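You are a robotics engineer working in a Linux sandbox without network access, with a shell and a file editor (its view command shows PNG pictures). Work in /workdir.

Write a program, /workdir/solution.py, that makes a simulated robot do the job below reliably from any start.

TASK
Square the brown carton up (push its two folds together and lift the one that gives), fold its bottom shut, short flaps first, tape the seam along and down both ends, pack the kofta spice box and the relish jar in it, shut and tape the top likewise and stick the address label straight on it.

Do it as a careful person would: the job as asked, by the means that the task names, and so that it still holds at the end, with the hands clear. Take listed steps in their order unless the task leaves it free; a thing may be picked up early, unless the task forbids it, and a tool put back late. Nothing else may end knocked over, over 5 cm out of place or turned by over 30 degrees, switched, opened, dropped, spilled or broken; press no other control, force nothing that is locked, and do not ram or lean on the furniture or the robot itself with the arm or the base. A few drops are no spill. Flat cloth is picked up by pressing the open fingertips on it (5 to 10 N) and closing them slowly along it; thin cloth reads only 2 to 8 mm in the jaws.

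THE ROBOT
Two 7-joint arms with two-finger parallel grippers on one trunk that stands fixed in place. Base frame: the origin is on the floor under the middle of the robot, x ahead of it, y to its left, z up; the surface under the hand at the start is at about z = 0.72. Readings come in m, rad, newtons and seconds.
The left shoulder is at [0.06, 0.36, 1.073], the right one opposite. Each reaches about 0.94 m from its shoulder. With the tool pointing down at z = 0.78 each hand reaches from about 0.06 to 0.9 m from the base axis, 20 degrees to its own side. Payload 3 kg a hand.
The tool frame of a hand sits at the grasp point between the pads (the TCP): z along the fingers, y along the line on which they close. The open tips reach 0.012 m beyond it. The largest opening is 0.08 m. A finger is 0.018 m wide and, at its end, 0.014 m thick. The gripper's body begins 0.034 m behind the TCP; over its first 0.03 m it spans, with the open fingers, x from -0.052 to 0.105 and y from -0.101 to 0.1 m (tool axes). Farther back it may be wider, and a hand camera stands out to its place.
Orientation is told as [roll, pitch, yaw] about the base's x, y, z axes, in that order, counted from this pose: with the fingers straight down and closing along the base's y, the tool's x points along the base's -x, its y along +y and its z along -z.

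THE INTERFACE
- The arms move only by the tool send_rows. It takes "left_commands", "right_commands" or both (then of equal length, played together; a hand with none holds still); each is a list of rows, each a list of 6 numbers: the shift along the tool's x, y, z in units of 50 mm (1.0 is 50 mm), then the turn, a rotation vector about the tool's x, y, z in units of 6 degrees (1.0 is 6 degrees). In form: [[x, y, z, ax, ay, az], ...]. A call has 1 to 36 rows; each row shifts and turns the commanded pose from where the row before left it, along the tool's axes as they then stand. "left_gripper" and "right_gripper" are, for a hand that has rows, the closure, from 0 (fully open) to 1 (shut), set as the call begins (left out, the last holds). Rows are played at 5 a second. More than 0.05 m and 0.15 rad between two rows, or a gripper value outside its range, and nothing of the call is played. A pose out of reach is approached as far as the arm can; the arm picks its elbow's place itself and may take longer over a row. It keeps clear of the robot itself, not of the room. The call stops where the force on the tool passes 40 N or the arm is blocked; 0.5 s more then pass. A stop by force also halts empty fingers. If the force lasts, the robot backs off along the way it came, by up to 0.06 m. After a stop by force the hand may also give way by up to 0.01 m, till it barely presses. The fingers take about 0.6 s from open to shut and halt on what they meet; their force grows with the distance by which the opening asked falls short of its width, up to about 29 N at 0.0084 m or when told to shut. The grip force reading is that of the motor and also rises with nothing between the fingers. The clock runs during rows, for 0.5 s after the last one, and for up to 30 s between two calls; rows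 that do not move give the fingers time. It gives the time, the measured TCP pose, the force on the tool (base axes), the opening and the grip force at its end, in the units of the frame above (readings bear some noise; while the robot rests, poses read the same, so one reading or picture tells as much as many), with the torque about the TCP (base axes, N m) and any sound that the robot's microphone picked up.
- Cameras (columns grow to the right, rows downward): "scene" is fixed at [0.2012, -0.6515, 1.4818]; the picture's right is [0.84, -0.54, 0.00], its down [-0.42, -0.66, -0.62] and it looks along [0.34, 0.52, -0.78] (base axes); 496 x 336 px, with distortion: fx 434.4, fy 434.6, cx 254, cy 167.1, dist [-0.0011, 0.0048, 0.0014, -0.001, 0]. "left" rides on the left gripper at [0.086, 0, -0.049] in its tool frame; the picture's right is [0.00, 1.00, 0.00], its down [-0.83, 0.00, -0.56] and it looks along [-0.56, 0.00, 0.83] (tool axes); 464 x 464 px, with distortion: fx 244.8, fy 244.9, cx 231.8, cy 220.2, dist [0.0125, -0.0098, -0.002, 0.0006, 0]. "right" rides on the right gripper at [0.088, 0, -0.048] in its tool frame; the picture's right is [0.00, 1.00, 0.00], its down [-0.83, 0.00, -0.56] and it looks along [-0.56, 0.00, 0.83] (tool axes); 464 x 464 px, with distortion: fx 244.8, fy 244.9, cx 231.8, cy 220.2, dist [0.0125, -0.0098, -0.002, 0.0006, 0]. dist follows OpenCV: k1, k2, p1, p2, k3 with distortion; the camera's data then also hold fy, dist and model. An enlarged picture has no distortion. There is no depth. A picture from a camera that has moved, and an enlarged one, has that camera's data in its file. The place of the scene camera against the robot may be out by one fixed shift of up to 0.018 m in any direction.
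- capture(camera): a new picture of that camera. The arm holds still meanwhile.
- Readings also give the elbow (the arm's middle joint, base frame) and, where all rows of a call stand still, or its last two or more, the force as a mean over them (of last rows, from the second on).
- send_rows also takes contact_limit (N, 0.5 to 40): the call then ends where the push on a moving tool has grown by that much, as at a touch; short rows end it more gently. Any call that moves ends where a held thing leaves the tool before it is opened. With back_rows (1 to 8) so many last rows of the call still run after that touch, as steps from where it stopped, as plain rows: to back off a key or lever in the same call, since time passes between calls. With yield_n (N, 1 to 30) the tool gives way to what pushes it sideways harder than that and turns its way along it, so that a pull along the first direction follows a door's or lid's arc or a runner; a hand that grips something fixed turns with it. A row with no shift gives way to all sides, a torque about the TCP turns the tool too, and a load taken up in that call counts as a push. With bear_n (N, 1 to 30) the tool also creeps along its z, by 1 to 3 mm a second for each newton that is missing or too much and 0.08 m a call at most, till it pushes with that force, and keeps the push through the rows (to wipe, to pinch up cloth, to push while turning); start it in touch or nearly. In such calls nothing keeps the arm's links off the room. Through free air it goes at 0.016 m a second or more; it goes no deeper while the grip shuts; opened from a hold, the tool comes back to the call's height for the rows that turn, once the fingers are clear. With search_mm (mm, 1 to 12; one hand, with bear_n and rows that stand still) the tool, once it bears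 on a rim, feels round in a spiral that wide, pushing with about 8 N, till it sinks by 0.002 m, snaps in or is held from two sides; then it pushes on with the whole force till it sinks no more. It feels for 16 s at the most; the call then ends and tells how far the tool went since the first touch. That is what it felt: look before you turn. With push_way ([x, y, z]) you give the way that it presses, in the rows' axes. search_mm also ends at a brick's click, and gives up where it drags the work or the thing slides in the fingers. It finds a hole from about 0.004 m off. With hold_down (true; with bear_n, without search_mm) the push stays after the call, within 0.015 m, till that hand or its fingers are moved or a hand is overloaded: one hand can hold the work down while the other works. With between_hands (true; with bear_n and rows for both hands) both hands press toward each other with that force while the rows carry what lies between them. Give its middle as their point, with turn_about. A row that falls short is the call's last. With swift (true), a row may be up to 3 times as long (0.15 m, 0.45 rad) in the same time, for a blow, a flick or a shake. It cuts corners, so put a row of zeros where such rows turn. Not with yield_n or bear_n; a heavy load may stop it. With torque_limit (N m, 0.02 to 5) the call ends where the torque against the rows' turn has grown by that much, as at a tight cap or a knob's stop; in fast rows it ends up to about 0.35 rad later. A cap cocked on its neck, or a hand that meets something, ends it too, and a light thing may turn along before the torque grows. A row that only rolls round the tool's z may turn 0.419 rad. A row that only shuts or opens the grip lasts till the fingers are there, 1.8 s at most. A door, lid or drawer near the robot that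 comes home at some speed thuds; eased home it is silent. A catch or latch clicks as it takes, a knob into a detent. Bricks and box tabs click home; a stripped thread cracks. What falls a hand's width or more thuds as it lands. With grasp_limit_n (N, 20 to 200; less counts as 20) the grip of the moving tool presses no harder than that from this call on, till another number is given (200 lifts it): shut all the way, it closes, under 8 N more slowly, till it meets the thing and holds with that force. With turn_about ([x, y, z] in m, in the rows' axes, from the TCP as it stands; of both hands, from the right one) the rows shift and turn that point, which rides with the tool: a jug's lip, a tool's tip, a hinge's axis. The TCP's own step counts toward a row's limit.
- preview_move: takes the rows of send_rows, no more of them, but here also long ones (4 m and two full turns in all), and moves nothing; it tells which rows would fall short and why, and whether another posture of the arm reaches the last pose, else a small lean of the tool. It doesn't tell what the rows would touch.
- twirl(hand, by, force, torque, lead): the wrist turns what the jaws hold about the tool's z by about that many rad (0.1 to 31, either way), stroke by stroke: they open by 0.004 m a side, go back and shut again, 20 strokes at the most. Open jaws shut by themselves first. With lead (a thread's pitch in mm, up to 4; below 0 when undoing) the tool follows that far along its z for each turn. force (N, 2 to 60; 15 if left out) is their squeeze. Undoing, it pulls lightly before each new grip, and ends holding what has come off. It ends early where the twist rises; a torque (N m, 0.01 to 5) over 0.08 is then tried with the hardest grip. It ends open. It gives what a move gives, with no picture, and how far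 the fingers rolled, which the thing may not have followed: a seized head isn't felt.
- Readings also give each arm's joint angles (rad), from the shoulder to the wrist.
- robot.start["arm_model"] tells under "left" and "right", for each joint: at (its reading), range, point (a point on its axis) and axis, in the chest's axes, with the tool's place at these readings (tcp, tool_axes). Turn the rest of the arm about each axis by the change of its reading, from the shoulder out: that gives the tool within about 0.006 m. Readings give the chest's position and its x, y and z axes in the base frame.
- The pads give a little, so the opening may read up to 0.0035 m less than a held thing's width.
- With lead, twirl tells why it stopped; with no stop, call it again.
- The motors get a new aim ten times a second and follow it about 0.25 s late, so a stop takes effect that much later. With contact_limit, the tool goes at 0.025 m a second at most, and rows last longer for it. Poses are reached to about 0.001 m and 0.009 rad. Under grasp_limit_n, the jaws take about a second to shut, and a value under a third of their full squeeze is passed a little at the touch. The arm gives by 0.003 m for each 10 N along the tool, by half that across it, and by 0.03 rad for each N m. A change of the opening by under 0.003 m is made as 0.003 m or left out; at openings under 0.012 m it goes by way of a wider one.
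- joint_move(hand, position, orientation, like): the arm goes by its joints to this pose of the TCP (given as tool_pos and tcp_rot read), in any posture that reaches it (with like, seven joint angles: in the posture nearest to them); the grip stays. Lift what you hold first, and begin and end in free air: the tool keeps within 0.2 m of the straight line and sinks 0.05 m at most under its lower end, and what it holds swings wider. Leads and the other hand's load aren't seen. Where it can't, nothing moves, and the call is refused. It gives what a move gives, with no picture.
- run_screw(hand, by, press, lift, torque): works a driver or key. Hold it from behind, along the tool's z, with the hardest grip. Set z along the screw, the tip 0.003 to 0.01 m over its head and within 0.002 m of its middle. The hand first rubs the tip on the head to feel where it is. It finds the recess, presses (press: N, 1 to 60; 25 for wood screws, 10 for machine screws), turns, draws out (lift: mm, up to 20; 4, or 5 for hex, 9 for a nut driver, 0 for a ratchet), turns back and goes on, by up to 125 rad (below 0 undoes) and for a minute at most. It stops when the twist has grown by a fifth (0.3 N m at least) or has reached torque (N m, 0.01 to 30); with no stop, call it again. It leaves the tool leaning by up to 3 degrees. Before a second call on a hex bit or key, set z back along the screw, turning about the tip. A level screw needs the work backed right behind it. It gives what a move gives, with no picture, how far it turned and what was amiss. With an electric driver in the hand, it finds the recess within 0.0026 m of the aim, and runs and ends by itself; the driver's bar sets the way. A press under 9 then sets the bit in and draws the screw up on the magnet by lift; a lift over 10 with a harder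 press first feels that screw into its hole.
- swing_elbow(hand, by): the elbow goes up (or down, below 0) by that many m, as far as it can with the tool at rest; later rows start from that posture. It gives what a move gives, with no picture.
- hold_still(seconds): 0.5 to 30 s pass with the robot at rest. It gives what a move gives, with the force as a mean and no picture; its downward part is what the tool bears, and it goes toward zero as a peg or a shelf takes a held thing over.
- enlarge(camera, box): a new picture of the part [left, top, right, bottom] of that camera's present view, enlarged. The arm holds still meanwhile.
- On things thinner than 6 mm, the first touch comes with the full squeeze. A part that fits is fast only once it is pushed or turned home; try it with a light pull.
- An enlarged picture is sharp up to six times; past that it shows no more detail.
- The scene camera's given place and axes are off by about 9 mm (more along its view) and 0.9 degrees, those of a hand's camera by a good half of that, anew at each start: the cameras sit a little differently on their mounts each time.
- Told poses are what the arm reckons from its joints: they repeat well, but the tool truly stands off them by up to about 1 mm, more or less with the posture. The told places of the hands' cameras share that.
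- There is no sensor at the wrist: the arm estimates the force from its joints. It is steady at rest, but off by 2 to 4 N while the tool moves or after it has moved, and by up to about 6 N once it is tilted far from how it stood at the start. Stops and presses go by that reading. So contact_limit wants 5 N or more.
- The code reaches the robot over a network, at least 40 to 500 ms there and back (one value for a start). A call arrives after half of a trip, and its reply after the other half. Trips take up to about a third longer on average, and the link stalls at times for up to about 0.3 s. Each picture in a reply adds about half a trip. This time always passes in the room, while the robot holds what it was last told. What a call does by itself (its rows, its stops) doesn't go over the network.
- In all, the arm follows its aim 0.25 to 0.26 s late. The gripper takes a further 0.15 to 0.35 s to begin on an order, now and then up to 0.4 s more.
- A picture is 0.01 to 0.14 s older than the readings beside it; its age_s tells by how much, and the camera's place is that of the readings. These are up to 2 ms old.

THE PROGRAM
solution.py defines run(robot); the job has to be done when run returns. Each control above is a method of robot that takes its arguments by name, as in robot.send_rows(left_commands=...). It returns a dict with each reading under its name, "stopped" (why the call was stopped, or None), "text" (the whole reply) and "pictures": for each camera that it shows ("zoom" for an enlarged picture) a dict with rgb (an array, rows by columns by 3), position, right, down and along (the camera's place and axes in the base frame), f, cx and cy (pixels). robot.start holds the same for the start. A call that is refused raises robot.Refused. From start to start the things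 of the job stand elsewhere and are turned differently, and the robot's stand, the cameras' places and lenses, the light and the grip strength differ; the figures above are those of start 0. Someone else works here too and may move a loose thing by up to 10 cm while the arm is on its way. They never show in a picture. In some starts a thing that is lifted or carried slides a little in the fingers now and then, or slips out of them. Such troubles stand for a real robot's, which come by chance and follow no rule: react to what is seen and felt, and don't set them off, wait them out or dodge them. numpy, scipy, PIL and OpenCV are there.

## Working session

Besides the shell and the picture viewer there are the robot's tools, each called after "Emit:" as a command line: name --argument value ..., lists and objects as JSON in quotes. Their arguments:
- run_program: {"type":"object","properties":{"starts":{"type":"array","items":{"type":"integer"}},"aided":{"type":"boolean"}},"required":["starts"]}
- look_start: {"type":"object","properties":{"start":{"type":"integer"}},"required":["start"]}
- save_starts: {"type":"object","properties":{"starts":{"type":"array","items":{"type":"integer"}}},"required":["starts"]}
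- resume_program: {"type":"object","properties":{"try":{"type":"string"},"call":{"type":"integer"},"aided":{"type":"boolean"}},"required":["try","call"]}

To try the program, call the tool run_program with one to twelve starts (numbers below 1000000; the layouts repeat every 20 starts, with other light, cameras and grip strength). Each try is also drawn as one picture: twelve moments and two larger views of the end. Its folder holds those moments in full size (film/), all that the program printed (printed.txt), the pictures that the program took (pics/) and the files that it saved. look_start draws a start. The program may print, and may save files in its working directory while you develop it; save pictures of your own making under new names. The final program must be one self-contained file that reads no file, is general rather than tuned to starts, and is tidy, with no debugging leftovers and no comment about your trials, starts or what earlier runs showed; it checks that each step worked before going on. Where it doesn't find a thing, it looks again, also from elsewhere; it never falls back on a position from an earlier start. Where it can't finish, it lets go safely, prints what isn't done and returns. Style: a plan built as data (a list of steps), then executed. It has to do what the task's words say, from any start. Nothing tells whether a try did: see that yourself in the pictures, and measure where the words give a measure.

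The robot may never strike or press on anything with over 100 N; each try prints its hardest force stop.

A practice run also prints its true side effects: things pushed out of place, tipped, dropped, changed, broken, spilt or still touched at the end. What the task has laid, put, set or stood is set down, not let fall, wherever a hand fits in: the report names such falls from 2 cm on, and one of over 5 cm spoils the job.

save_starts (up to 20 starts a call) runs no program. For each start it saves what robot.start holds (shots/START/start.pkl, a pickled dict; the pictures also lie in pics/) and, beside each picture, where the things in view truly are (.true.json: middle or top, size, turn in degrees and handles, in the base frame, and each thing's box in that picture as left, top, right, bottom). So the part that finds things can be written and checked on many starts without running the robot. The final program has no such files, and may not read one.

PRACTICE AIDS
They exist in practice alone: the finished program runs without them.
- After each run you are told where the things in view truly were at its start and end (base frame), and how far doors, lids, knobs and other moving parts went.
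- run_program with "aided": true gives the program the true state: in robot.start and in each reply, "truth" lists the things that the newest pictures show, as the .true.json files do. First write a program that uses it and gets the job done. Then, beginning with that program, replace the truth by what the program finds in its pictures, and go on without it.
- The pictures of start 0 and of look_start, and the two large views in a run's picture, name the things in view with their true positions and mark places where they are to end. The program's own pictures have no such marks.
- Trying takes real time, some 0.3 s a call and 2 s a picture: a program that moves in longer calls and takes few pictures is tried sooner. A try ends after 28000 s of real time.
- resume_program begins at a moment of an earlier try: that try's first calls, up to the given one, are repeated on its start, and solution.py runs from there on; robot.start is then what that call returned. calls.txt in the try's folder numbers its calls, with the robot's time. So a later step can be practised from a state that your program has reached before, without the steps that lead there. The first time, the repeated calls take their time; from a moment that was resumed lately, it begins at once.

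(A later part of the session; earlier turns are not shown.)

```bash
cd /workdir/dev; for f in e16 e22 e26 e31 e32 e37 e38 e41; do echo "#### $f"; cat $f.py; done
```

```text
#### e16
def run(robot):
    b=Bot(robot); b.shot('right')
    b.go('right',(V(0.5,-0.55,1.05),down())); b.shot('scene'); fl(b,'start')
    T=b.truth; c=V(*T['brown carton']['centre']); c[2]=0.72; a=rot(Z,T['brown carton']['yaw'])@X; d=np.cross(Z,a)
    edge=V(*T['brown carton back bottom flap']['pivot'])-d*0.076
    print(edge)
    def RP(p): p=np.radians(p); return frame(d*np.cos(p)-Z*np.sin(p),x=-a)
    R=RP(45); p=edge-R@V(0,-0.011,-0.010)
    b.go('left',[(p+Z*0.15-d*0.03,RP(90)),(p-d*0.045+Z*0.01,R),(p-d*0.04,R)],grip=0.5); b.shot('left','a0')
    b.go('left',(p,R),step=0.015,pad=1); fl(b,'in'); b.shot('left','a1')
    b.go('left',(p+Z*0.015,R),grip=1.0,step=0.003,pad=1); fl(b,'shut'); print(b.last['left_width'])
    for dz,pt in((0.04,45),(0.08,45),(0.12,55),(0.15,75),(0.15,90)):
        b.go('left',(p+Z*dz+d*dz*0.6,RP(pt)),step=0.015,turn=5,pad=1); b.shot('scene'); fl(b,f'up {dz} {pt}'); print(b.last['left_width'],b.pose('left')[0])
    b.shot('scene','a2')
    q=V(0.55,-0.10,p[2]+0.15)
    b.go('left',(q,down()),step=0.02,turn=6,pad=2); b.shot('scene'); fl(b,'turned')
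    for z in (0.99,0.975,0.962):
        q[2]=z; b.go('left',(q.copy(),down()),step=0.008,pad=1); fl(b,f'down {z}')
    b.shot('scene','a3'); b.shot('left','a4')
#### e22
def run(robot):
    b=Bot(robot)
    p,R=b.cmd['left']; q=V(0.62,-0.16,p[2]); b.go('left',[(q,R),(V(q[0],q[1],0.975),R)],step=0.03); q=V(q[0],q[1],0.963); b.go('left',(q,R),step=0.006,pad=1)
    b.go('left',(q,R),grip=0.6,pad=3); b.go('left',[(q+Z*0.07,R),(V(0.57,0.0,1.05),R)]); b.shot('left'); b.shot('scene'); print('set',ang(b))
    C,A,N=cgeo(b); print(C)
    pose=lambda th,r,off=0:(inward(C-A*0.1115-Z*0.004,-A,th,r,55,off),inward(C+A*0.1115-Z*0.004,A,th,r,55,off))
    l,r=pose(0,0.06,off=0.03)
    go2(b,[(l[0]+Z*0.1-A*0.03,flap_hand(-A,30)),l],[(r[0]+Z*0.1+A*0.03,flap_hand(A,30)),r],gl=1,gr=1,pad=1); b.shot('left','b0'); b.shot('right'); print('in',ang(b))
    last=0
    rr=lambda t: np.interp(t,[0,20,45,90,120],[0.06,0.06,0.04,0.029,0.031])
    for th in (2,10,20,40,60,90,105,120,40):
        ws=[pose(t,rr(t)) for t in np.linspace(last,th,4)[1:]]; last=th
        go2(b,[w[0] for w in ws],[w[1] for w in ws],step=0.01,pad=3); print(th,ang(b))
    b.shot('left','b1'); b.shot('scene','b2')
#### e26
def run(robot):
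    b=Bot(robot); b.shot('scene'); b.shot('left'); b.shot('right')
    C,A,N=cgeo(b); print(C,an(b))
    hb=C+N*0.0768; hf=C-N*0.0768
    l=edge(hb,N,0,25,-0.008)
    b.go('left',[up(l,0.04),l],grip=1,step=0.02,pad=1)
    last=0
    for th in (0,12,30,50,60):
        ts=np.linspace(last,th,4)[1:]; last=th
        o=b.go('left',[edge(hb,N,t,np.interp(t,[0,60],[25,35])) for t in ts],step=0.005,pad=2); print(th,an(b))
        if o['stopped']: return
    b.go('left',[inward(hb,N,t,r,38) for t,r in((65,0.062),(75,0.05),(85,0.045),(92,0.042))],step=0.006,pad=2); print('shut',an(b))
    go2(b,up(b.cmd['left'],0.09,N*0.02),up(b.cmd['right'],0.09,-N*0.02),step=0.015,pad=2); b.shot('left','b3');print('free',an(b))
    b.go('right',(V(0.52,-0.55,1.05),down()),grip=0)
    C,A,N=cgeo(b)
    R=down(0); P=C-A*0.085
    b.go('left',[(P+Z*0.09,R)],grip=0,pad=1); b.shot('left','b4')
    for z in (0.05,0.035,0.025,0.018,0.014,0.012):
        b.go('left',(P+Z*z,R),step=0.006,pad=2); print(z,an(b))
    b.shot('left','b5')
    pick_gun(b); print('GUN',b.gun)
    p,R=b.cmd['right']; b.go('right',(p+Z*0.25,R)); print(b.last['right_joint angles'])
#### e31
def run(robot):
    b=Bot(robot); b.shot('scene'); b.shot("left"); b.shot('right')
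    b.gun=(V(-0.1715,-0.033,-0.002),np.diag([-1.,1,-1]))
    C,A,N=cgeo(b); print(C,an(b))
    G=lambda a,z,phi: gun_pose(b,C+A*a+Z*z,gunR(-A,phi))
    b.go('right',G(0.01,0.009,50),step=0.008)
    b.go('right',G(-0.085,0.009,40),step=0.008,pad=1); g3(b); gp(b)
    P=C+A*0.05
    b.go('left',[(P+Z*0.12+N*0.2,down(-120)),(P+Z*0.08,down(-180)),(P+Z*0.025,down(-180))],grip=0,pad=1); print(an(b))
    b.go('left',(P+Z*0.007,down(-180)),step=0.004,pad=2); print(an(b))
    b.go('right',G(-0.112,0.010,30),step=0.005,turn=3,pad=1); g3(b)
    b.go('right',[G(-0.124,0.010,30),G(-0.132,0.002,30),G(-0.132,-0.010,30)],step=0.004,pad=1); g3(b,'round'); gp(b)
    for a in np.arange(-0.130,-0.118,0.0015):
        b.go('right',G(a,-0.010,30),pad=2); g3(b,round(a,4))
        if 'rip' in b.last['text'] or b.force('right')[0]<-9: break
    for z in (-0.02,-0.03,-0.045,-0.06,-0.08):
        a+=0.0004
        b.go('right',G(a,z,30),step=0.005,pad=1); g3(b,z)
        if b.last['right_width']>0.026: break
    for phi in (40,48,54,60):
        b.go('right',G(a-0.002,z,phi),turn=3,pad=1); g3(b,phi)
        if 'snap' in b.last['text'] or b.last['right_width']>0.026: break
    gp(b)
    b.go('right',[G(-0.145,z,phi),G(-0.145,0.04,phi)],step=0.02,pad=1); g3(b,'off')
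    b.go('left',[(P+Z*0.1,down(-180)),(P+Z*0.15+N*0.25,down(-90))])
    b.go('right',up(G(-0.05,0.1,phi),0,-N*0.3)); g3(b)
    b.go('left',[(C+V(-0.1,0.1,0.15),down(-20)),cam_pose(C+V(-0.25,0.03,0.1),C+V(-0.1,0,-0.03),Y)]); b.shot('left','d2')
#### e32
def run(robot):
    b=Bot(robot); b.shot('scene'); b.shot("left"); b.shot('right')
    b.gun=(V(-0.1715,-0.033,-0.002),np.diag([-1.,1,-1]))
    C,A,N=cgeo(b); print(C,an(b))
    G=lambda a,z,phi: gun_pose(b,C+A*a+Z*z,gunR(-A,phi))
    wall=0.1135+0.0123
    b.go('right',[G(0.145,-0.05,95),G(wall+0.008,-0.05,95)],step=0.02,pad=2); g3(b)
    for a in np.arange(0,-0.014,-0.0015):
        b.go('right',G(wall+a,-0.05,95),step=0.003,pad=2); g3(b,round(a,4))
        if 'rip' in b.last['text']: break
    a-=0.004
    for z in (-0.04,-0.03,-0.02,-0.008):
        b.go('right',G(wall+a,z,95),step=0.005,pad=1); g3(b,z)
    b.go('right',[G(wall+0.004,0.0,93),G(wall,0.02,90),G(0.104,0.02,85)],step=0.005,pad=1); g3(b,'round')
    for z in (0.016,0.014,0.012,0.01):
        b.go('right',G(0.104,z,85),pad=2); g3(b,z)
        if 'rip' in b.last['text']: break
    p,R=b.cmd['left']
    b.go('left',[(p+Z*0.07,R),(p+Z*0.08+Y*0.2,R)]); g3(b,'left away')
    b.go('right',[G(0.10,0.010,60),G(0.09,0.009,50)],step=0.005,turn=4,pad=1); g3(b)
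    b.go('right',G(0.0,0.009,50),step=0.008,pad=1); g3(b)
    for phi in (90,110,120,130,136,142,148):
        b.go('right',G(0,0.012,phi),turn=4,pad=1); g3(b,phi)
        if 'snap' in b.last['text'] or b.last['right_width']>0.026: break
    b.go('right',G(0,0.06,phi),pad=1); g3(b,'lift')
    b.go('right',up(G(0,0.1,80),0,-N*0.3)); g3(b)
    b.strict=False
    b.go('left',[cam_pose(C+V(0.17,0.12,0.07),C+V(0.11,0,-0.02),V(1,-0.5,0))]); b.shot('left','d2')
#### e37
def squeeze(P,psi,rho,over):
    A,N=AN(psi); u=rot(N,rho)@Z; be=np.radians(7)
    return [tip_on(P+o*(0.0785-over),o,frame(-o*np.cos(be)-u*np.sin(be),x=u),V(0.009,0)) for o in (N,-N)]
def quarter(b,P0,psi0,P1,psi1,corner):
    """corner: (along A, down) from the pivot to the edge that stays near the table"""
    go2(b,*squeeze(P0,psi0,-90,0.006),step=0.006,pad=1); print(' sq',an(b))
    def at(th):
        t=np.radians(th); f=th/90; P=P0*(1-f)+P1*f
        P[2]=0.72+0.01+corner[0]*np.sin(t)+corner[1]*np.cos(t)
        return squeeze(P,psi0*(1-f)+psi1*f,th-90,0.006)
    ws=[at(t) for t in np.linspace(0,90,16)]
    o=go2(b,[w[0] for w in ws],[w[1] for w in ws],step=0.012,turn=7); b.shot('scene'); print(' turned',an(b),mg(b))
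    go2(b,*squeeze(P1,psi1,0,0.006),step=0.004,pad=1); print(' down',an(b))
    go2(b,*squeeze(P1,psi1,0,-0.015),step=0.01); b.shot('scene');print(' off',an(b),b.last['left_joint angles'],b.last['right_joint angles'])
def run(robot):
    b=Bot(robot); b.shot('scene'); b.shot('left'); b.shot('right')
    C,A,N=cpose(b,0); psi0=np.degrees(np.arctan2(A[1],A[0])); psi=25; A1,N1=AN(psi); W=V(0.52,-0.18,0)
    P0=V(C[0],C[1],0.85)-A*0.035
    l,r=squeeze(P0,psi0,-90,-0.015)
    fly2(b,up(l,0.2,N*0.02),up(r,0.2,-N*0.02),[l],[r],gl=0.4,gr=0.4,pad=1); print('pre',an(b),mg(b))
    P1=W+A1*0.04+Z*(0.72+0.1135+0.035)
    quarter(b,P0,psi0,P1,psi,(0.1485,0.13))
    P2=P1-A1*0.038-Z*0.015
    go2(b,*squeeze(P2,psi,-90,-0.015),step=0.04,turn=8.4); print('re',mg(b))
    P3=W+A1*0.02+Z*(0.72+0.085)
    quarter(b,P2,psi,P3,psi,(0.085,0.1335))
    l,r=b.cmd['left'],b.cmd['right']
    go2(b,up(l,0.2,N1*0.03),up(r,0.2,-N1*0.03)); b.shot('scene'); print('free',an(b),mg(b))
    fly2(b,(W+N1*0.12+Z*1.03,lean_hand(N1,15)),(W-N1*0.12+Z*1.03,lean_hand(-N1,15)),gl=1,gr=1); b.shot('left','u1'); b.shot('right','u2'); print(an(b),mg(b),cpose(b,25))
#### e38
def run(robot):
    b=Bot(robot); b.shot('scene'); b.shot('left'); b.shot('right')
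    C,A,N=cpose(b,25); C[2]=0.823
    def inner(th,gap=0): return [on_flap(C+o*0.0768,o,th,0.062,lean_hand(o,15),-1,gap) for o in (N,-N)]
    l,r=inner(0,0.012)
    go2(b,[up(l,0.05),l],[up(r,0.05),r],gl=1,gr=1,step=0.03)
    for t0,t1 in ((0,-45),(-45,-70),(-70,-100)):
        ws=[inner(t) for t in np.linspace(t0,t1,6)[1:]]
        go2(b,[w[0] for w in ws],[w[1] for w in ws],step=0.01,pad=1); print(t1,an(b))
    ws=[inner(t) for t in (-80,-60,-40)]
    go2(b,[w[0] for w in ws]+[up(ws[-1][0],0.12)],[w[1] for w in ws]+[up(ws[-1][1],0.12)],step=0.025); b.shot('left','s1'); b.shot('right'); print('splayed',an(b),mg(b))
    C,A,N=cpose(b,25)
    fly(b,'right',(V(0.45,-0.5,1.08),down(90)))
    for name,h,o,z,lat,g,op in (('kofta spice box','left',N,0.753,0.03,34,0.1),('relish jar','right',-N,0.772,0.0425,37,0.0)):
        t=b.truth[name]; c=V(*t['centre']); c[2]=z
        x=rot(Z,t['yaw'])@X if h=='left' else V(0.7,0.7,0)
        x=unit(x*np.sign(x@V(0.5,0.87,0))); R=lean_hand(x,-g); off=0.005 if h=='left' else 0
        c=c+x*off
        fly(b,h,(c+Z*0.25,R),[(c+Z*0.06,R)],grip=op); b.shot(h,'p'+h); b.go(h,(c,R),step=0.015,pad=1)
        b.go(h,(c,R),grip=1,pad=3,grasp_limit_n=25); print(name,b.last[h+'_width'],b.last[h+'_finger_force'],b.force(h))
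        b.go(h,(c+Z*0.2,R),step=0.03,pad=2); b.shot(h,'q'+h); print('held',b.force(h),b.truth[name],mg(b))
        R=lean_hand(o,-g); p=V(C[0],C[1],z+0.0075)+o*(lat+off)
        fly(b,h,(p+Z*0.2-o*0.006,R),[(p+Z*0.06-o*0.006,R)],pad=1); b.shot(h,'r'+h); print('over',an(b),mg(b))
        b.go(h,[(p+Z*0.004-o*0.006,R),(p+Z*0.003,R),(p,R)],step=0.01,pad=2); print('in',an(b),mg(b))
        b.go(h,(p,R),grip=0.2 if h=='left' else 0.1,pad=2); b.go(h,(p+Z*0.22,R),step=0.03); b.shot(h,'t'+h); print('out',an(b),b.truth[name],cpose(b,25)[0])
        if h=='left': fly(b,h,(V(0.35,0.45,1.1),down(-20)))
    fly(b,'right',(V(0.45,-0.4,1.08),down(110)))
#### e41
def run(robot):
    b=Bot(robot); b.shot('scene'); b.shot('left'); b.shot('right')
    C,A,N=cpose(b,25)
    c=V(0.508,0.16,0.763); d=V(0.45,0.17,0.763); R=down(-112)
    fly(b,'left',(c+Z*0.25,R),[(c+Z*0.04,R)],grip=0); b.go('left',(c,R),step=0.02,pad=1); b.go('left',(c,R),grip=1,pad=3)
    b.go('left',[(c+Z*0.05,R),(d+Z*0.05,R),(d+Z*0.01,R)]); b.go('left',(d,R),step=0.005,pad=1); b.go('left',(d,R),grip=0,pad=2); b.go('left',(d+Z*0.2,R)); b.shot('left')
    for name,h,o,z,lat,g,op in (('kofta spice box','left',N,0.753,0.03,34,0.1),('relish jar','right',-N,0.772,0.0425,37,0.0)):
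        t=b.truth[name]; c=V(*t['centre']); c[2]=z
        x=rot(Z,t['yaw'])@X if h=='left' else V(0.5,0.87,0)
        x=unit(x*np.sign(x@V(0.5,0.87,0))); R=lean_hand(x,-g); off=0.005 if h=='left' else 0
        c=c+x*off
        fly(b,h,(c+Z*0.25,R),[(c+Z*0.06,R)],grip=op); b.shot(h,'p'+h); b.go(h,(c,R),step=0.015,pad=1)
        b.go(h,(c,R),grip=1,pad=3,grasp_limit_n=25); print(name,b.last[h+'_width'],b.last[h+'_finger_force'],b.force(h))
        b.go(h,(c+Z*0.2,R),step=0.03,pad=2); b.shot(h,'q'+h); print('held',b.force(h),b.truth[name]['centre'],mg(b))
        R=lean_hand(o,-g); p=V(C[0],C[1],z+0.0075)+o*(lat+off)
        fly(b,h,(p+Z*0.2-o*0.006,R),[(p+Z*0.06-o*0.006,R)],pad=1); b.shot(h,'r'+h); print('over',an(b),mg(b))
        b.go(h,[(p+Z*0.004-o*0.006,R),(p+Z*0.003,R),(p,R)],step=0.01,pad=2); print('in',an(b),mg(b))
        b.go(h,(p,R),grip=0.2 if h=='left' else 0.1,pad=2); b.go(h,(p+Z*0.22,R),step=0.03); b.shot(h,'t'+h); print('out',an(b),b.truth[name]['centre'],cpose(b,25)[0])
        if h=='left': fly(b,h,(V(0.3,0.68,1.1),down(0)))
    fly(b,'right',(V(0.45,-0.4,1.08),down(110)))
```

```bash
cd /workdir; cat dev/lay.py; cat dev/t1.py; python3 -c "
import json
d=json.load(open('shots/1/pics/000_scene.true.json'))
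for t in (d if isinstance(d,list) else d.get('things',d)): print(t)
"; ls shots/1/pics; nproc; free -g
```

```text
from kin import *
import json,glob
LAY=[]
for k in range(20):
    T={}
    for f in glob.glob(f'/workdir/shots/{k}/pics/*.true.json'):
        for x in json.load(open(f))['things']: T[x['name']]=x
    g=T['brown carton']; c=V(*g['centre']); c[2]=0.72; a=rot(Z,g['yaw'])@X
    LAY.append((c,a,T))
if __name__=='__main__':
    for k,(c,a,T) in enumerate(LAY):
        d=np.cross(Z,a); s=f"{k:2d} c={c[:2]} yaw={T['brown carton']['yaw']:.0f}"
        for n in ('relish jar','kofta spice box','label feeder','red tape gun','leaflet'):
            if n in T: p=V(*T[n]['centre'])-c; s+=f" | {n[:5]} {p@a*1000:.0f},{p@d*1000:.0f} {(T[n]['yaw']-T['brown carton']['yaw']+180)%360-180:.0f}"
        print(s)
from lay import *
for k,(c,a,T) in enumerate(LAY):
    m=c+a*0.075
    s=f"{k:2d} mid {m[0]*1000:.0f},{m[1]*1000:.0f} y{T['brown carton']['yaw']:.0f}"
    for n in ('relish jar','kofta spice box','label feeder','red tape gun','leaflet'):
        if n in T: p=V(*T[n]['centre']); s+=f" |{n[:3]} {p[0]*1000:.0f},{p[1]*1000:.0f} {T[n]['yaw']:.0f}"
    print(s)
print(LAY[1][2].keys()); 
for n in ('relish jar','kofta spice box','label feeder','address label','leaflet'): print(LAY[1][2][n])
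{'name': 'brown carton', 'centre': [0.55, -0.175, 0.722], 'size': [0.22, 0.101, 0.004], 'yaw': -90.0, 'tilt': 0, 'foot_top_z': [0.72, 0.723]}
{'name': 'kofta spice box', 'centre': [0.508, 0.16, 0.74], 'size': [0.085, 0.045, 0.04], 'yaw': 68.0, 'tilt': 0, 'foot_top_z': [0.72, 0.76], 'box': [194, 115, 210, 142]}
{'name': 'brown carton inside', 'top': [0.505, -0.175, 0.798], 'size': [0.208, 0.138], 'yaw': -90.0}
{'name': 'relish jar', 'centre': [0.414, 0.169, 0.752], 'size': [0.052, 0.052, 0.064], 'yaw': 52.0, 'tilt': 0, 'foot_top_z': [0.72, 0.784], 'box': [163, 120, 183, 144]}
{'name': 'address label', 'centre': [0.645, 0.08, 0.795], 'size': [0.076, 0.114, 0.0], 'yaw': -90.0, 'tilt': 0, 'foot_top_z': [0.794, 0.796], 'box': [228, 115, 259, 131]}
{'name': 'brown carton back wall', 'centre': [0.55, -0.325, 0.731], 'moves': 'turns', 'axis': [-1.0, 0.0, 0.0], 'pivot': [0.55, -0.435, 0.729], 'now': 178.0, 'shut_open': [90.0, 0.0], 'box': [247, 204, 325, 294]}
{'name': 'brown carton left wall', 'centre': [0.55, -0.14, 0.728], 'moves': 'turns', 'axis': [-1.0, 0.0, 0.0], 'pivot': [0.55, -0.215, 0.729], 'now': 2.0, 'shut_open': [90.0, 0.0], 'box': [227, 169, 279, 218]}
{'name': 'brown carton back top flap', 'centre': [0.639, -0.325, 0.731], 'handles': [[0.668, -0.325, 0.731]], 'moves': 'turns', 'axis': [0.0, 1.0, 0.0], 'pivot': [0.601, -0.325, 0.731], 'now': 0.0, 'shut_open': [90.0, 0.0], 'box': [282, 196, 351, 273]}
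{'name': 'brown carton front top flap', 'centre': [0.639, -0.175, 0.722], 'handles': [[0.669, -0.175, 0.722]], 'moves': 'turns', 'axis': [0.0, -1.0, 0.0], 'pivot': [0.601, -0.175, 0.722], 'now': 0.0, 'shut_open': [90.0, 0.0], 'box': [279, 161, 304, 205]}
{'name': 'brown carton left top flap', 'centre': [0.635, -0.14, 0.728], 'handles': [[0.665, -0.14, 0.728]], 'moves': 'turns', 'axis': [0.0, 1.0, -0.03], 'pivot': [0.597, -0.14, 0.728], 'now': 0.0, 'shut_open': [90.0, 0.0], 'box': [256, 161, 303, 204]}
{'name': 'brown carton back bottom flap', 'centre': [0.461, -0.325, 0.731], 'handles': [[0.431, -0.361, 0.731]], 'moves': 'turns', 'axis': [0.0, -1.0, 0.0], 'pivot': [0.499, -0.325, 0.731], 'now': 0.0, 'shut_open': [90.0, 0.0], 'box': [221, 219, 287, 307]}
{'name': 'brown carton front bottom flap', 'centre': [0.461, -0.175, 0.722], 'handles': [[0.431, -0.14, 0.722]], 'moves': 'turns', 'axis': [0.0, 1.0, 0.0], 'pivot': [0.499, -0.175, 0.722], 'now': 0.0, 'shut_open': [90.0, 0.0], 'box': [202, 190, 247, 253]}
{'name': 'label feeder', 'centre': [0.671, 0.08, 0.757], 'size': [0.12, 0.118, 0.075], 'yaw': -90.0, 'tilt': 0, 'foot_top_z': [0.72, 0.795], 'box': [239, 128, 273, 148]}
{'name': 'brown carton left bottom flap', 'centre': [0.465, -0.14, 0.728], 'handles': [[0.435, -0.164, 0.729]], 'moves': 'turns', 'axis': [0.0, -1.0, 0.03], 'pivot': [0.503, -0.14, 0.728], 'now': 0.0, 'shut_open': [90.0, 0.0], 'box': [204, 180, 248, 228]}
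{'name': 'brown carton right bottom flap', 'centre': [0.465, -0.36, 0.724], 'handles': [[0.435, -0.336, 0.724]], 'moves': 'turns', 'axis': [0.0, 1.0, -0.03], 'pivot': [0.503, -0.36, 0.724], 'now': -0.0, 'shut_open': [90.0, 0.0], 'box': [259, 292, 287, 307]}
{'name': 'leaflet', 'centre': [0.899, -0.25, 0.853], 'size': [0.42, 0.193, 0.265], 'yaw': -90.0, 'tilt': 0, 'foot_top_z': [0.72, 0.985], 'box': [316, 60, 497, 251]}
000_left.json
000_left.png
000_left.true.json
000_right.json
000_right.png
000_right.true.json
000_scene.json
000_scene.png
000_scene.true.json
2
               total        used        free      shared  buff/cache   available
Mem:               3           0           3           0           0           3
Swap:              0           0           0
```

View /workdir/start0/pics/000_scene.png

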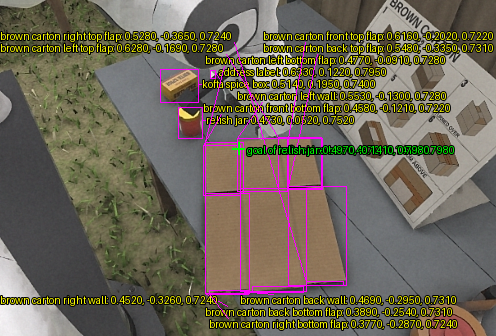

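```bash
cd /workdir/dev; python3 t1.py; python3 lay.py; ls /workdir/runs | tail -30; ls /workdir/*.png /workdir/dev/*.png 2>/dev/null | head -30
```

```text
 0 mid 503,-228 y-117 |rel 473,52 155 |kof 514,195 -170
 1 mid 550,-250 y-90 |rel 414,169 52 |kof 508,160 68 |lab 671,80 -90 |lea 899,-250 -90
 2 mid 491,-229 y-107 |rel 461,50 -33 |kof 416,185 -137 |lab 634,93 -112 |lea 842,-198 -91
 3 mid 522,-202 y-120 |rel 464,93 173 |kof 331,99 -86 |lab 621,130 -90 |red 464,-556 10
 4 mid 519,-326 y-70 |rel 503,-29 -13 |kof 499,92 28 |lab 678,12 -65 |red 518,-606 13
 5 mid 492,-122 y-110 |rel 537,155 51 |kof 519,266 -146 |lab 702,126 -95 |lea 893,-73 -89
 6 mid 600,-200 y-90 |rel 496,27 95 |kof 475,192 3 |lab 721,130 -90
 7 mid 494,-290 y-86 |rel 400,-21 126 |kof 405,80 60 |lab 613,-25 -92
 8 mid 487,-202 y-108 |rel 530,296 -72 |kof 389,166 -67 |lab 569,106 -83 |red 494,-498 8 |lea 820,-134 -88
 9 mid 561,-290 y-96 |rel 611,164 -70 |kof 600,-3 -99 |lab 748,47 -79
10 mid 600,-300 y-90 |rel 597,71 86 |kof 516,37 -58 |lab 721,30 -90
11 mid 388,-139 y-103 |rel 445,141 89 |kof 323,306 113 |lea 761,-238 -94
12 mid 544,-317 y-95 |rel 740,-98 -22 |kof 523,51 -19 |lab 763,34 -68
13 mid 526,-139 y-65 |rel 373,120 -113 |kof 466,274 -163 |lab 611,158 -69 |red 542,-510 13 |lea 845,-209 -88
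14 mid 616,-300 y-87 |rel 450,-75 142 |kof 494,128 -80 |lea 869,-417 -89
15 mid 572,-243 y-93 |rel 470,-24 -12 |kof 606,58 -25 |lab 784,24 -94 |red 656,-683 28 |lea 961,-272 -87
16 mid 604,-180 y-78 |rel 594,116 -63 |kof 590,289 -69 |lab 831,137 -84 |red 703,-489 34
17 mid 518,-203 y-87 |rel 393,45 -58 |kof 600,199 -64 |lab 620,66 -88 |red 491,-500 10 |lea 800,-184 -88
18 mid 717,-236 y-90 |rel 521,-3 -79 |kof 486,114 127 |lab 683,125 -70
19 mid 552,-303 y-103 |rel 437,-8 -149 |kof 466,147 -28 |lab 668,96 -83
dict_keys(['brown carton', 'kofta spice box', 'brown carton inside', 'relish jar', 'address label', 'brown carton back wall', 'brown carton left wall', 'brown carton back top flap', 'brown carton front top flap', 'brown carton left top flap', 'brown carton back bottom flap', 'brown carton front bottom flap', 'label feeder', 'brown carton left bottom flap', 'brown carton right bottom flap', 'leaflet'])
{'name': 'relish jar', 'centre': [0.414, 0.169, 0.752], 'size': [0.052, 0.052, 0.064], 'yaw': 52.0, 'tilt': 0, 'foot_top_z': [0.72, 0.784], 'box': [227, -8, 287, 67]}
{'name': 'kofta spice box', 'centre': [0.508, 0.16, 0.74], 'size': [0.085, 0.045, 0.04], 'yaw': 68.0, 'tilt': 0, 'foot_top_z': [0.72, 0.76], 'box': [201, 96, 284, 167]}
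{'name': 'label feeder', 'centre': [0.671, 0.08, 0.757], 'size': [0.12, 0.118, 0.075], 'yaw': -90.0, 'tilt': 0, 'foot_top_z': [0.72, 0.795], 'box': [134, 203, 227, 288]}
{'name': 'address label', 'centre': [0.645, 0.08, 0.795], 'size': [0.076, 0.114, 0.0], 'yaw': -90.0, 'tilt': 0, 'foot_top_z': [0.794, 0.796], 'box': [144, 211, 211, 277]}
{'name': 'leaflet', 'centre': [0.899, -0.25, 0.853], 'size': [0.42, 0.193, 0.265], 'yaw': -90.0, 'tilt': 0, 'foot_top_z': [0.72, 0.985], 'box': [-20, 283, 152, 437]}
 0 c=[ 0.537 -0.161] yaw=-117 | relis -161,-154 -88 | kofta -307,-182 -53
 1 c=[ 0.55  -0.175] yaw=-90 | relis -344,-136 142 | kofta -335,-42 158 | label -255,121 0 | leafl 75,349 0
 2 c=[ 0.513 -0.157] yaw=-107 | relis -183,-110 74 | kofta -299,-193 -30 | label -274,43 -5 | leafl -57,327 16
 3 c=[ 0.559 -0.137] yaw=-120 | relis -152,-197 -67 | kofta -90,-315 34 | label -262,-80 30 | red t 410,127 130
 4 c=[ 0.493 -0.256] yaw=-70 | relis -210,87 57 | kofta -325,125 98 | label -189,266 5 | red t 337,-96 83
 5 c=[ 0.518 -0.052] yaw=-110 | relis -201,-53 161 | kofta -299,-108 -36 | label -230,112 15 | leafl -109,360 21
 6 c=[ 0.6   -0.125] yaw=-90 | relis -152,-104 -175 | kofta -317,-125 93 | label -255,121 0
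 7 c=[ 0.489 -0.215] yaw=-86 | relis -200,-75 -148 | kofta -300,-63 146 | label -181,137 -6
 8 c=[ 0.51  -0.131] yaw=-108 | relis -412,-113 36 | kofta -245,-207 41 | label -244,-17 25 | red t 354,98 116 | leafl -93,296 20
 9 c=[ 0.569 -0.215] yaw=-96 | relis -381,2 26 | kofta -214,9 -3 | label -279,151 17
10 c=[ 0.6   -0.225] yaw=-90 | relis -296,-3 176 | kofta -262,-84 32 | label -255,121 0
11 c=[ 0.405 -0.066] yaw=-103 | relis -211,-8 -168 | kofta -344,-164 -144 | leafl 88,386 9
12 c=[ 0.551 -0.242] yaw=-95 | relis -160,176 73 | kofta -289,-53 76 | label -293,187 27
13 c=[ 0.494 -0.071] yaw=-65 | relis -224,-29 -48 | kofta -325,120 -98 | label -158,203 -4 | red t 418,-142 78 | leafl 273,260 -23
14 c=[ 0.612 -0.225] yaw=-87 | relis -158,-154 -131 | kofta -359,-99 7 | leafl 205,247 -2
15 c=[ 0.576 -0.168] yaw=-93 | relis -138,-113 81 | kofta -227,18 68 | label -203,198 -1 | red t 510,107 121 | leafl 84,390 6
16 c=[ 0.588 -0.107] yaw=-78 | relis -217,52 15 | kofta -387,84 9 | label -188,288 -6 | red t 398,33 112
17 c=[ 0.514 -0.128] yaw=-87 | relis -179,-112 29 | kofta -322,103 23 | label -188,116 -1 | red t 370,-42 97 | leafl 71,283 -1
18 c=[ 0.717 -0.161] yaw=-90 | relis -158,-196 11 | kofta -275,-231 -143 | label -286,-34 20
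19 c=[ 0.569 -0.23 ] yaw=-103 | relis -187,-179 -46 | kofta -344,-185 75 | label -340,23 20
042_start21
043_start21
044_start21
045_start21
046_start21
047_start21
048_start21
049_start21
050_start21
051_start21
052_start0
052_start1
052_start2
052_start3
052_start4
052_start5
052_start6
052_start7
052_start8
052_start9
053_start21
054_start21
055_start21
056_start21
057_start21
058_start21
059_start21
060_start21
061_start21
062_start21
/workdir/m0.png
/workdir/m1.png
```

```bash
cd /workdir; ls runs/052_start3 runs/052_start3/pics | head -60; cat dev/mont.py; cat dev/ortho.py; grep -l "L0\|R0'" dev/e*.py; cat dev/e34.py
```

```text
runs/052_start3:
L0.pkl
L0.png
L1.pkl
L1.png
L2.pkl
L2.png
L3.pkl
L3.png
R0.pkl
R0.png
R1.pkl
R1.png
R2.pkl
R2.png
R3.pkl
R3.png
R4.pkl
R4.png
S0.pkl
S0.png
calls.txt
film
film.png
pics
printed.txt
solution.py

runs/052_start3/pics:
000_left.json
000_left.png
000_right.json
000_right.png
000_scene.json
000_scene.png
002_left.json
002_left.png
003_right.json
003_right.png
004_scene.json
004_scene.png
006_right.json
006_right.png
009_right.json
009_right.png
012_right.json
012_right.png
015_right.json
015_right.png
017_left.json
017_left.png
020_left.json
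020_left.png
023_left.json
023_left.png
import sys
from PIL import Image
out=sys.argv[1]; cols=int(sys.argv[2]); sc=float(sys.argv[3]); fs=sys.argv[4:]
ims=[Image.open(f).convert('RGB') for f in fs]
ims=[i.resize((int(i.width*sc),int(i.height*sc)),Image.LANCZOS) for i in ims]
w=max(i.width for i in ims); h=max(i.height for i in ims)
W=Image.new('RGB',(w*min(cols,len(ims)),h*((len(ims)+cols-1)//cols)))
for k,i in enumerate(ims): W.paste(i,((k%cols)*w,(k//cols)*h))
W.save(out)
from base import *
def ortho(p, origin, ex, ey, xr, yr, res=0.0005):
    xs=np.arange(xr[0],xr[1],res); ys=np.arange(yr[1],yr[0],-res)
    G=origin+xs[None,:,None]*ex+ys[:,None,None]*ey
    uv=project(p,G.reshape(-1,3)).reshape(len(ys),len(xs),2).astype(np.float32)
    return cv2.remap(p['rgb'],uv[...,0],uv[...,1],cv2.INTER_CUBIC)
def grid(im,xr,yr,res,step=0.01):
    im=im.copy()
    for x in np.arange(np.ceil(xr[0]/step)*step,xr[1],step):
        u=int(round((x-xr[0])/res)); im[::4,min(u,im.shape[1]-1)]=(0,255,255)
        if round(x/step)%2==0: cv2.putText(im,f'{x*1000:.0f}',(u+2,12),0,0.4,(255,255,0),1)
    for y in np.arange(np.ceil(yr[0]/step)*step,yr[1],step):
        v=int(round((yr[1]-y)/res)); im[min(v,im.shape[0]-1),::4]=(0,255,255)
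        cv2.putText(im,f'{y*1000:.0f}',(2,v-2),0,0.4,(255,255,0),1)
    return im
dev/e33.py
def run(robot):
    b=Bot(robot); b.shot('scene'); b.shot('left')
    b.gun=(V(-0.1715,-0.033,-0.002),np.diag([-1.,1,-1]))
    print(an(b),b.pose('left')[0],b.pose('right')[0])
    p,R=b.cmd['left']; fly(b,'left',(V(0.5,0.15,1.08),down(-75)))
    q=V(0.4875,-0.628,0.746); fly(b,'right',(q+Z*0.25,down(10)),[(q+Z*0.03,None)]); b.go('right',(q,None),step=0.01,pad=1)
    b.go('right',(q,None),grip=0.3,pad=3); b.go('right',(q+Z*0.3,None)); b.shot('right'); b.shot('scene')
    C,A,N=cpose(b,0); print(C,A)
    P0=V(C[0],C[1],0.82); psi0=np.degrees(np.arctan2(A[1],A[0])); P1=V(0.52,-0.18,0.72+0.078+0.002); psi1=25
    def poses(P,psi,th,over):
        A,N=AN(psi)
        return tip_on(P+N*(0.0785-over),N,rot(N,15)@lean_hand(N,45)),sqz(P,N,th,np.interp(th,[0,60,120,180],[45,15,-15,-33]),-1,over)
    l,r=poses(P0,psi0,0,-0.02)
    fly2(b,up(l,0.2,N*0.02),up(r,0.2,-N*0.02),[l],[r],gl=1,gr=0.25,pad=1); print('pre',an(b),mg(b))
    for ov in (0,0.003,0.005):
        go2(b,*poses(P0,psi0,0,ov),step=0.005,pad=2); print(ov,an(b))
    def at(th):
        t=np.radians(th); f=th/180; P=P0*(1-f)+P1*f
        P[2]=0.72+0.015+0.1135*abs(np.sin(t))+(0.1 if th<90 else 0.078)*abs(np.cos(t))
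        return poses(P,psi0*(1-f)+psi1*f,th,0.005)
    go2(b,*at(0),step=0.008,pad=1); print('up',an(b))
    for t0 in range(0,180,45):
        ws=[at(t) for t in np.linspace(t0,t0+45,10)[1:]]
        o=go2(b,[w[0] for w in ws],[w[1] for w in ws],step=0.012,turn=6); b.shot('scene'); print(t0+45,an(b),mg(b))
        if o['stopped']: return
    go2(b,*poses(P1,psi1,180,0.005),step=0.004,pad=1); print('down',an(b))
    l,r=poses(P1,psi1,180,-0.02); go2(b,l,r,step=0.006); A,N=AN(psi1)
    go2(b,up(l,0.2,N*0.03),up(r,0.2,-N*0.03)); b.shot('scene'); b.shot('left'); print('free',an(b),mg(b))
```

View /workdir/m1.png

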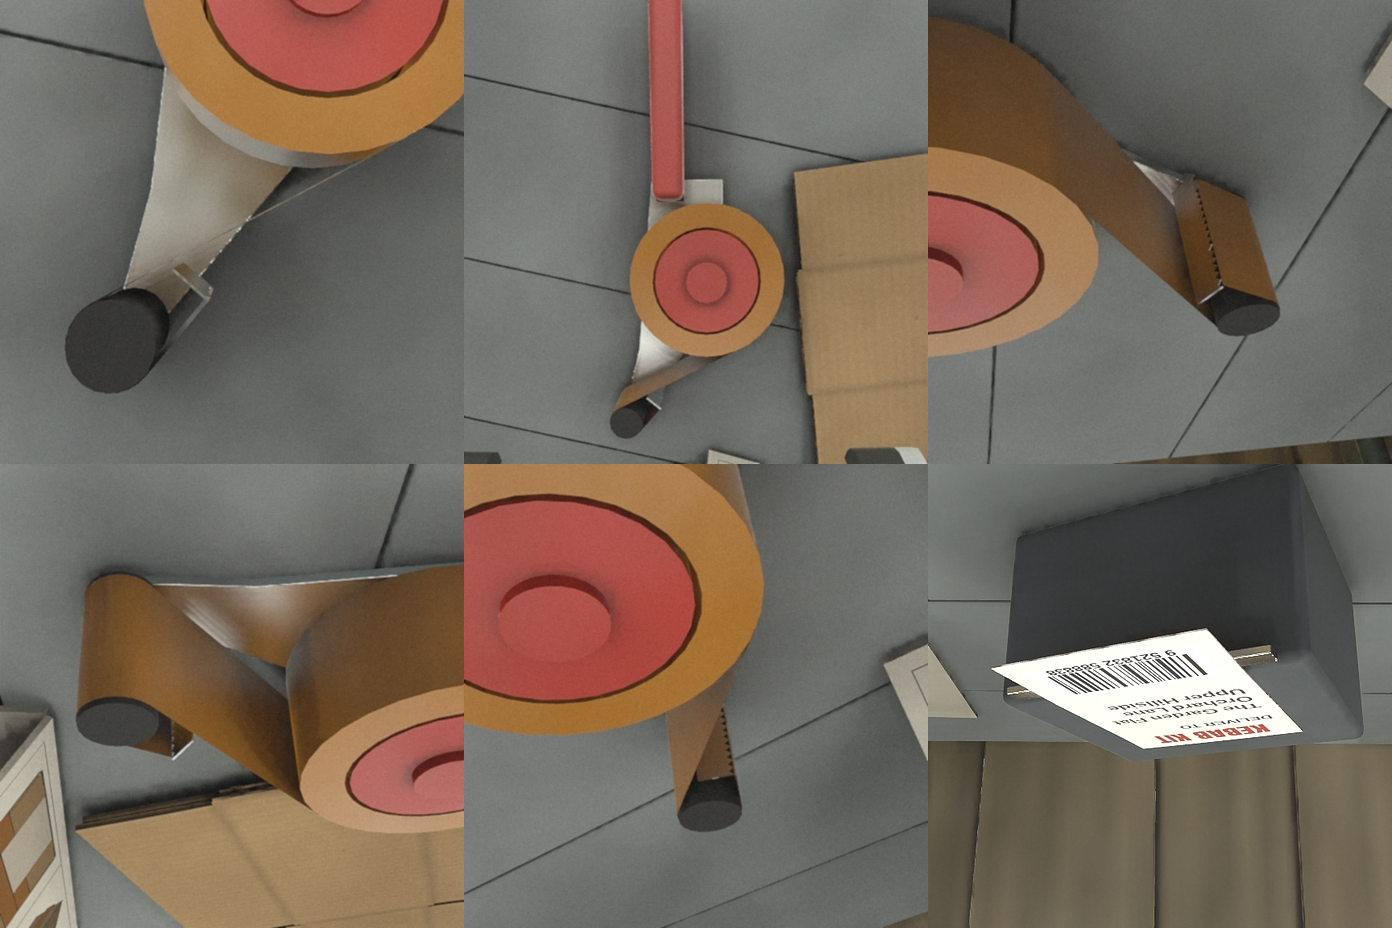

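```bash
cd /workdir; python3 dev/mont.py /tmp/m.png 5 0.6 runs/052_start3/{L0,L1,L2,L3,S0,R0,R1,R2,R3,R4}.png; head -30 runs/052_start3/solution.py | tail -5; sed -n '/^def run/,$p' runs/052_start3/solution.py
```

```text
            if any(w in l for w in ('short','left the tool','slip')) and not l.startswith('truth'): print('  NOTE',l[:300])
        if 'out of reach' in o.get('text','') and o is not s.r.start and getattr(s,'strict',True): raise SystemExit(0)
        t=o.get('truth')
        if t:
            if isinstance(t,dict): t=t.get('things',t)
def run(robot):
    b=Bot(robot); b.strict=False
    def view(eye,tgt,yaw): return cam_pose(V(*eye),V(*tgt),rot(Z,yaw)@Y)
    go2(b,view((0.42,0.13,1.2),(0.55,0.1,0.72),0),view((0.42,-0.42,1.2),(0.55,-0.42,0.72),0),pad=1)
    b.shot('left','L0'); b.shot('right','R0'); b.shot('scene','S0')
    b.go('right',view((0.52,-0.36,1.08),(0.55,-0.25,0.72),90),pad=1); b.shot('right','R1')
    b.go('right',view((0.42,-0.22,1.05),(0.55,-0.22,0.72),0),pad=1); b.shot('right','R2')
    b.go('right',view((0.66,-0.3,1.08),(0.55,-0.25,0.72),160),pad=1); b.shot('right','R3')
    b.go('right',view((0.45,-0.55,1.08),(0.58,-0.55,0.72),0),pad=1); b.shot('right','R4')
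    b.go('left',view((0.52,0.06,1.08),(0.55,-0.05,0.72),-90),pad=1); b.shot('left','L1')
    b.go('left',view((0.42,-0.1,1.05),(0.55,-0.1,0.72),0),pad=1); b.shot('left','L2')
    b.go('left',view((0.64,0.05,1.08),(0.55,0.0,0.72),-160),pad=1); b.shot('left','L3')
```

View /tmp/m.png

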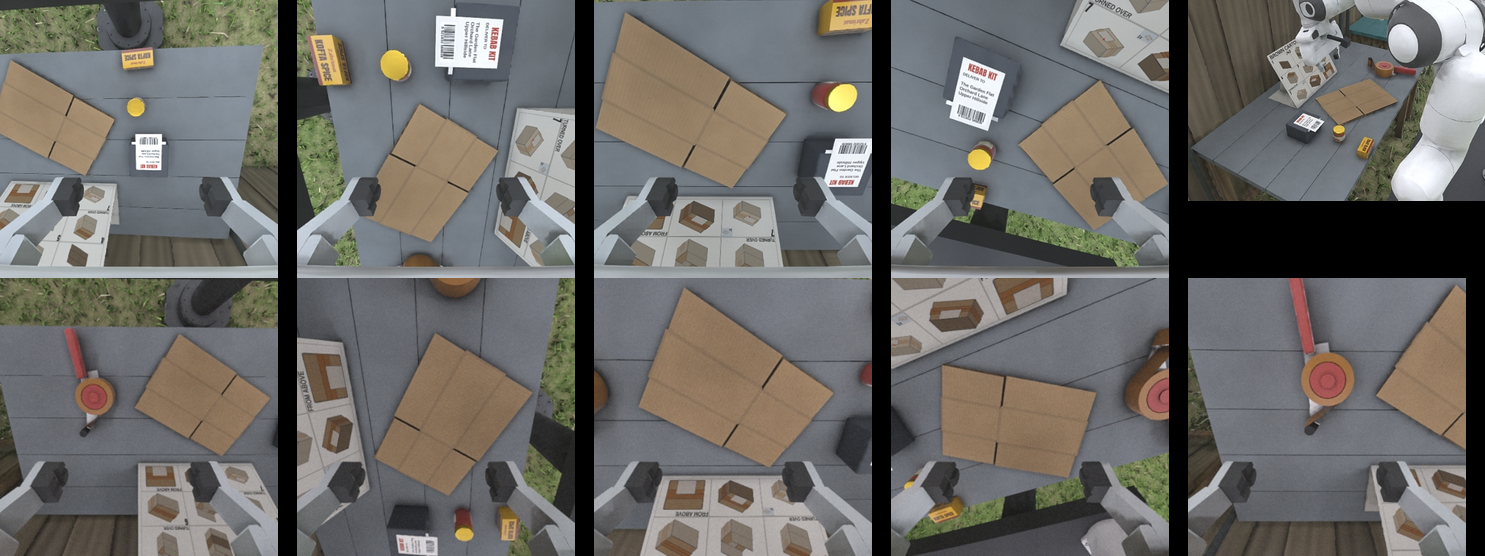

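```bash
cd /workdir; grep -l "leaflet" dev/e*.py; ls runs/00[1-4]*/*.png | head -40
```

```text
dev/e1.py
runs/003_start17/film.png
runs/003_start17/gun0.png
runs/003_start17/gun0z.png
runs/003_start17/leaf.png
runs/003_start17/leaf0.png
runs/003_start17/leaf1.png
runs/003_start17/leaf2.png
runs/003_start17/leaf3.png
runs/003_start17/leaf4.png
runs/004_start4/film.png
runs/004_start4/g0.png
runs/004_start4/g1.png
runs/004_start4/g2.png
runs/004_start4/g3.png
runs/004_start4/g4.png
runs/004_start4/l0.png
runs/004_start4/l1.png
runs/004_start4/l2.png
```

View /workdir/m0.png

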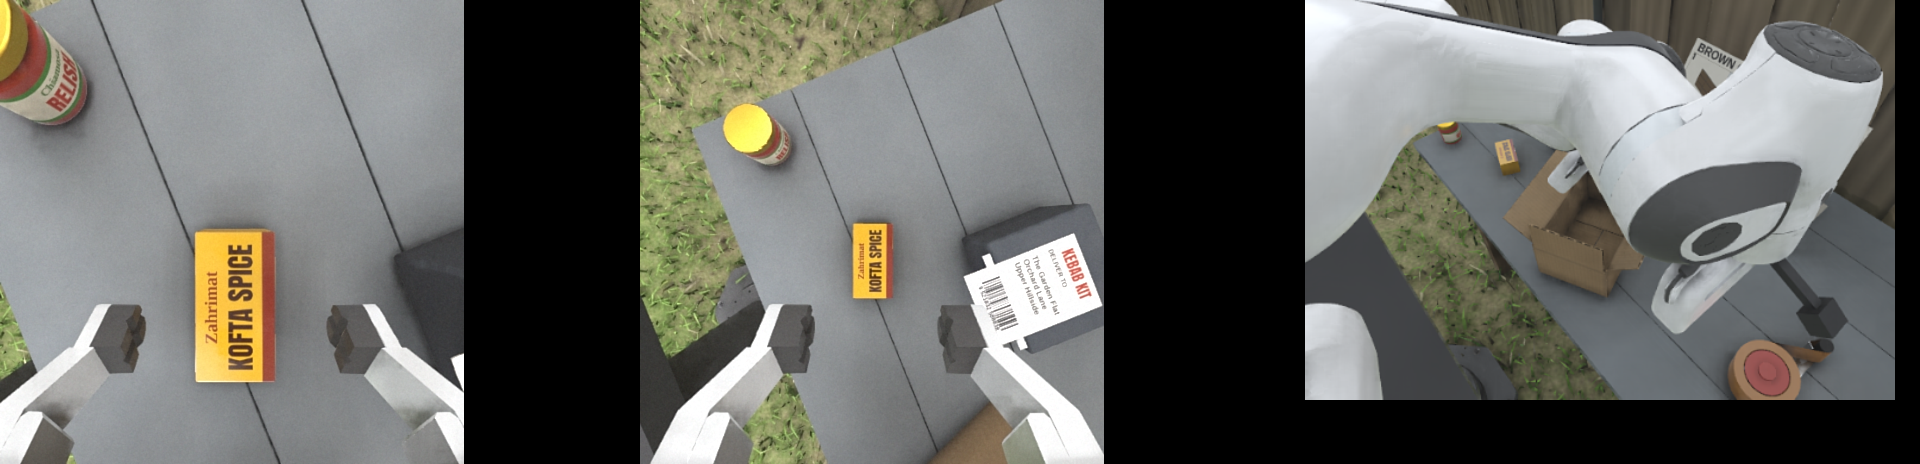

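View /workdir/runs/003_start17/leaf.png

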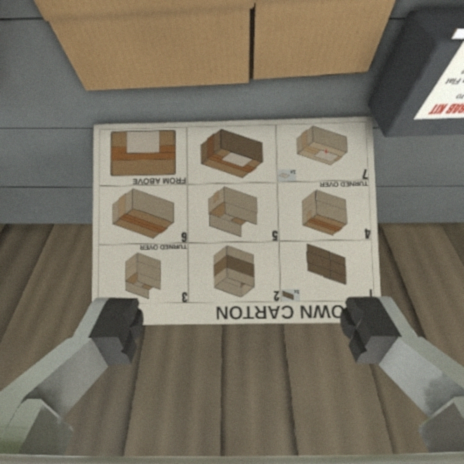

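```bash
cd /workdir; python3 -c "
from PIL import Image
ims=[Image.open(f'runs/003_start17/leaf{i}.png').rotate(180) for i in range(5)]
W=Image.new('RGB',(464*3,464*2))
for k,i in enumerate(ims): W.paste(i.resize((464,464)),((k%3)*464,(k//3)*464))
W.save('/tmp/m.png')"
```

```text
(no output)
```

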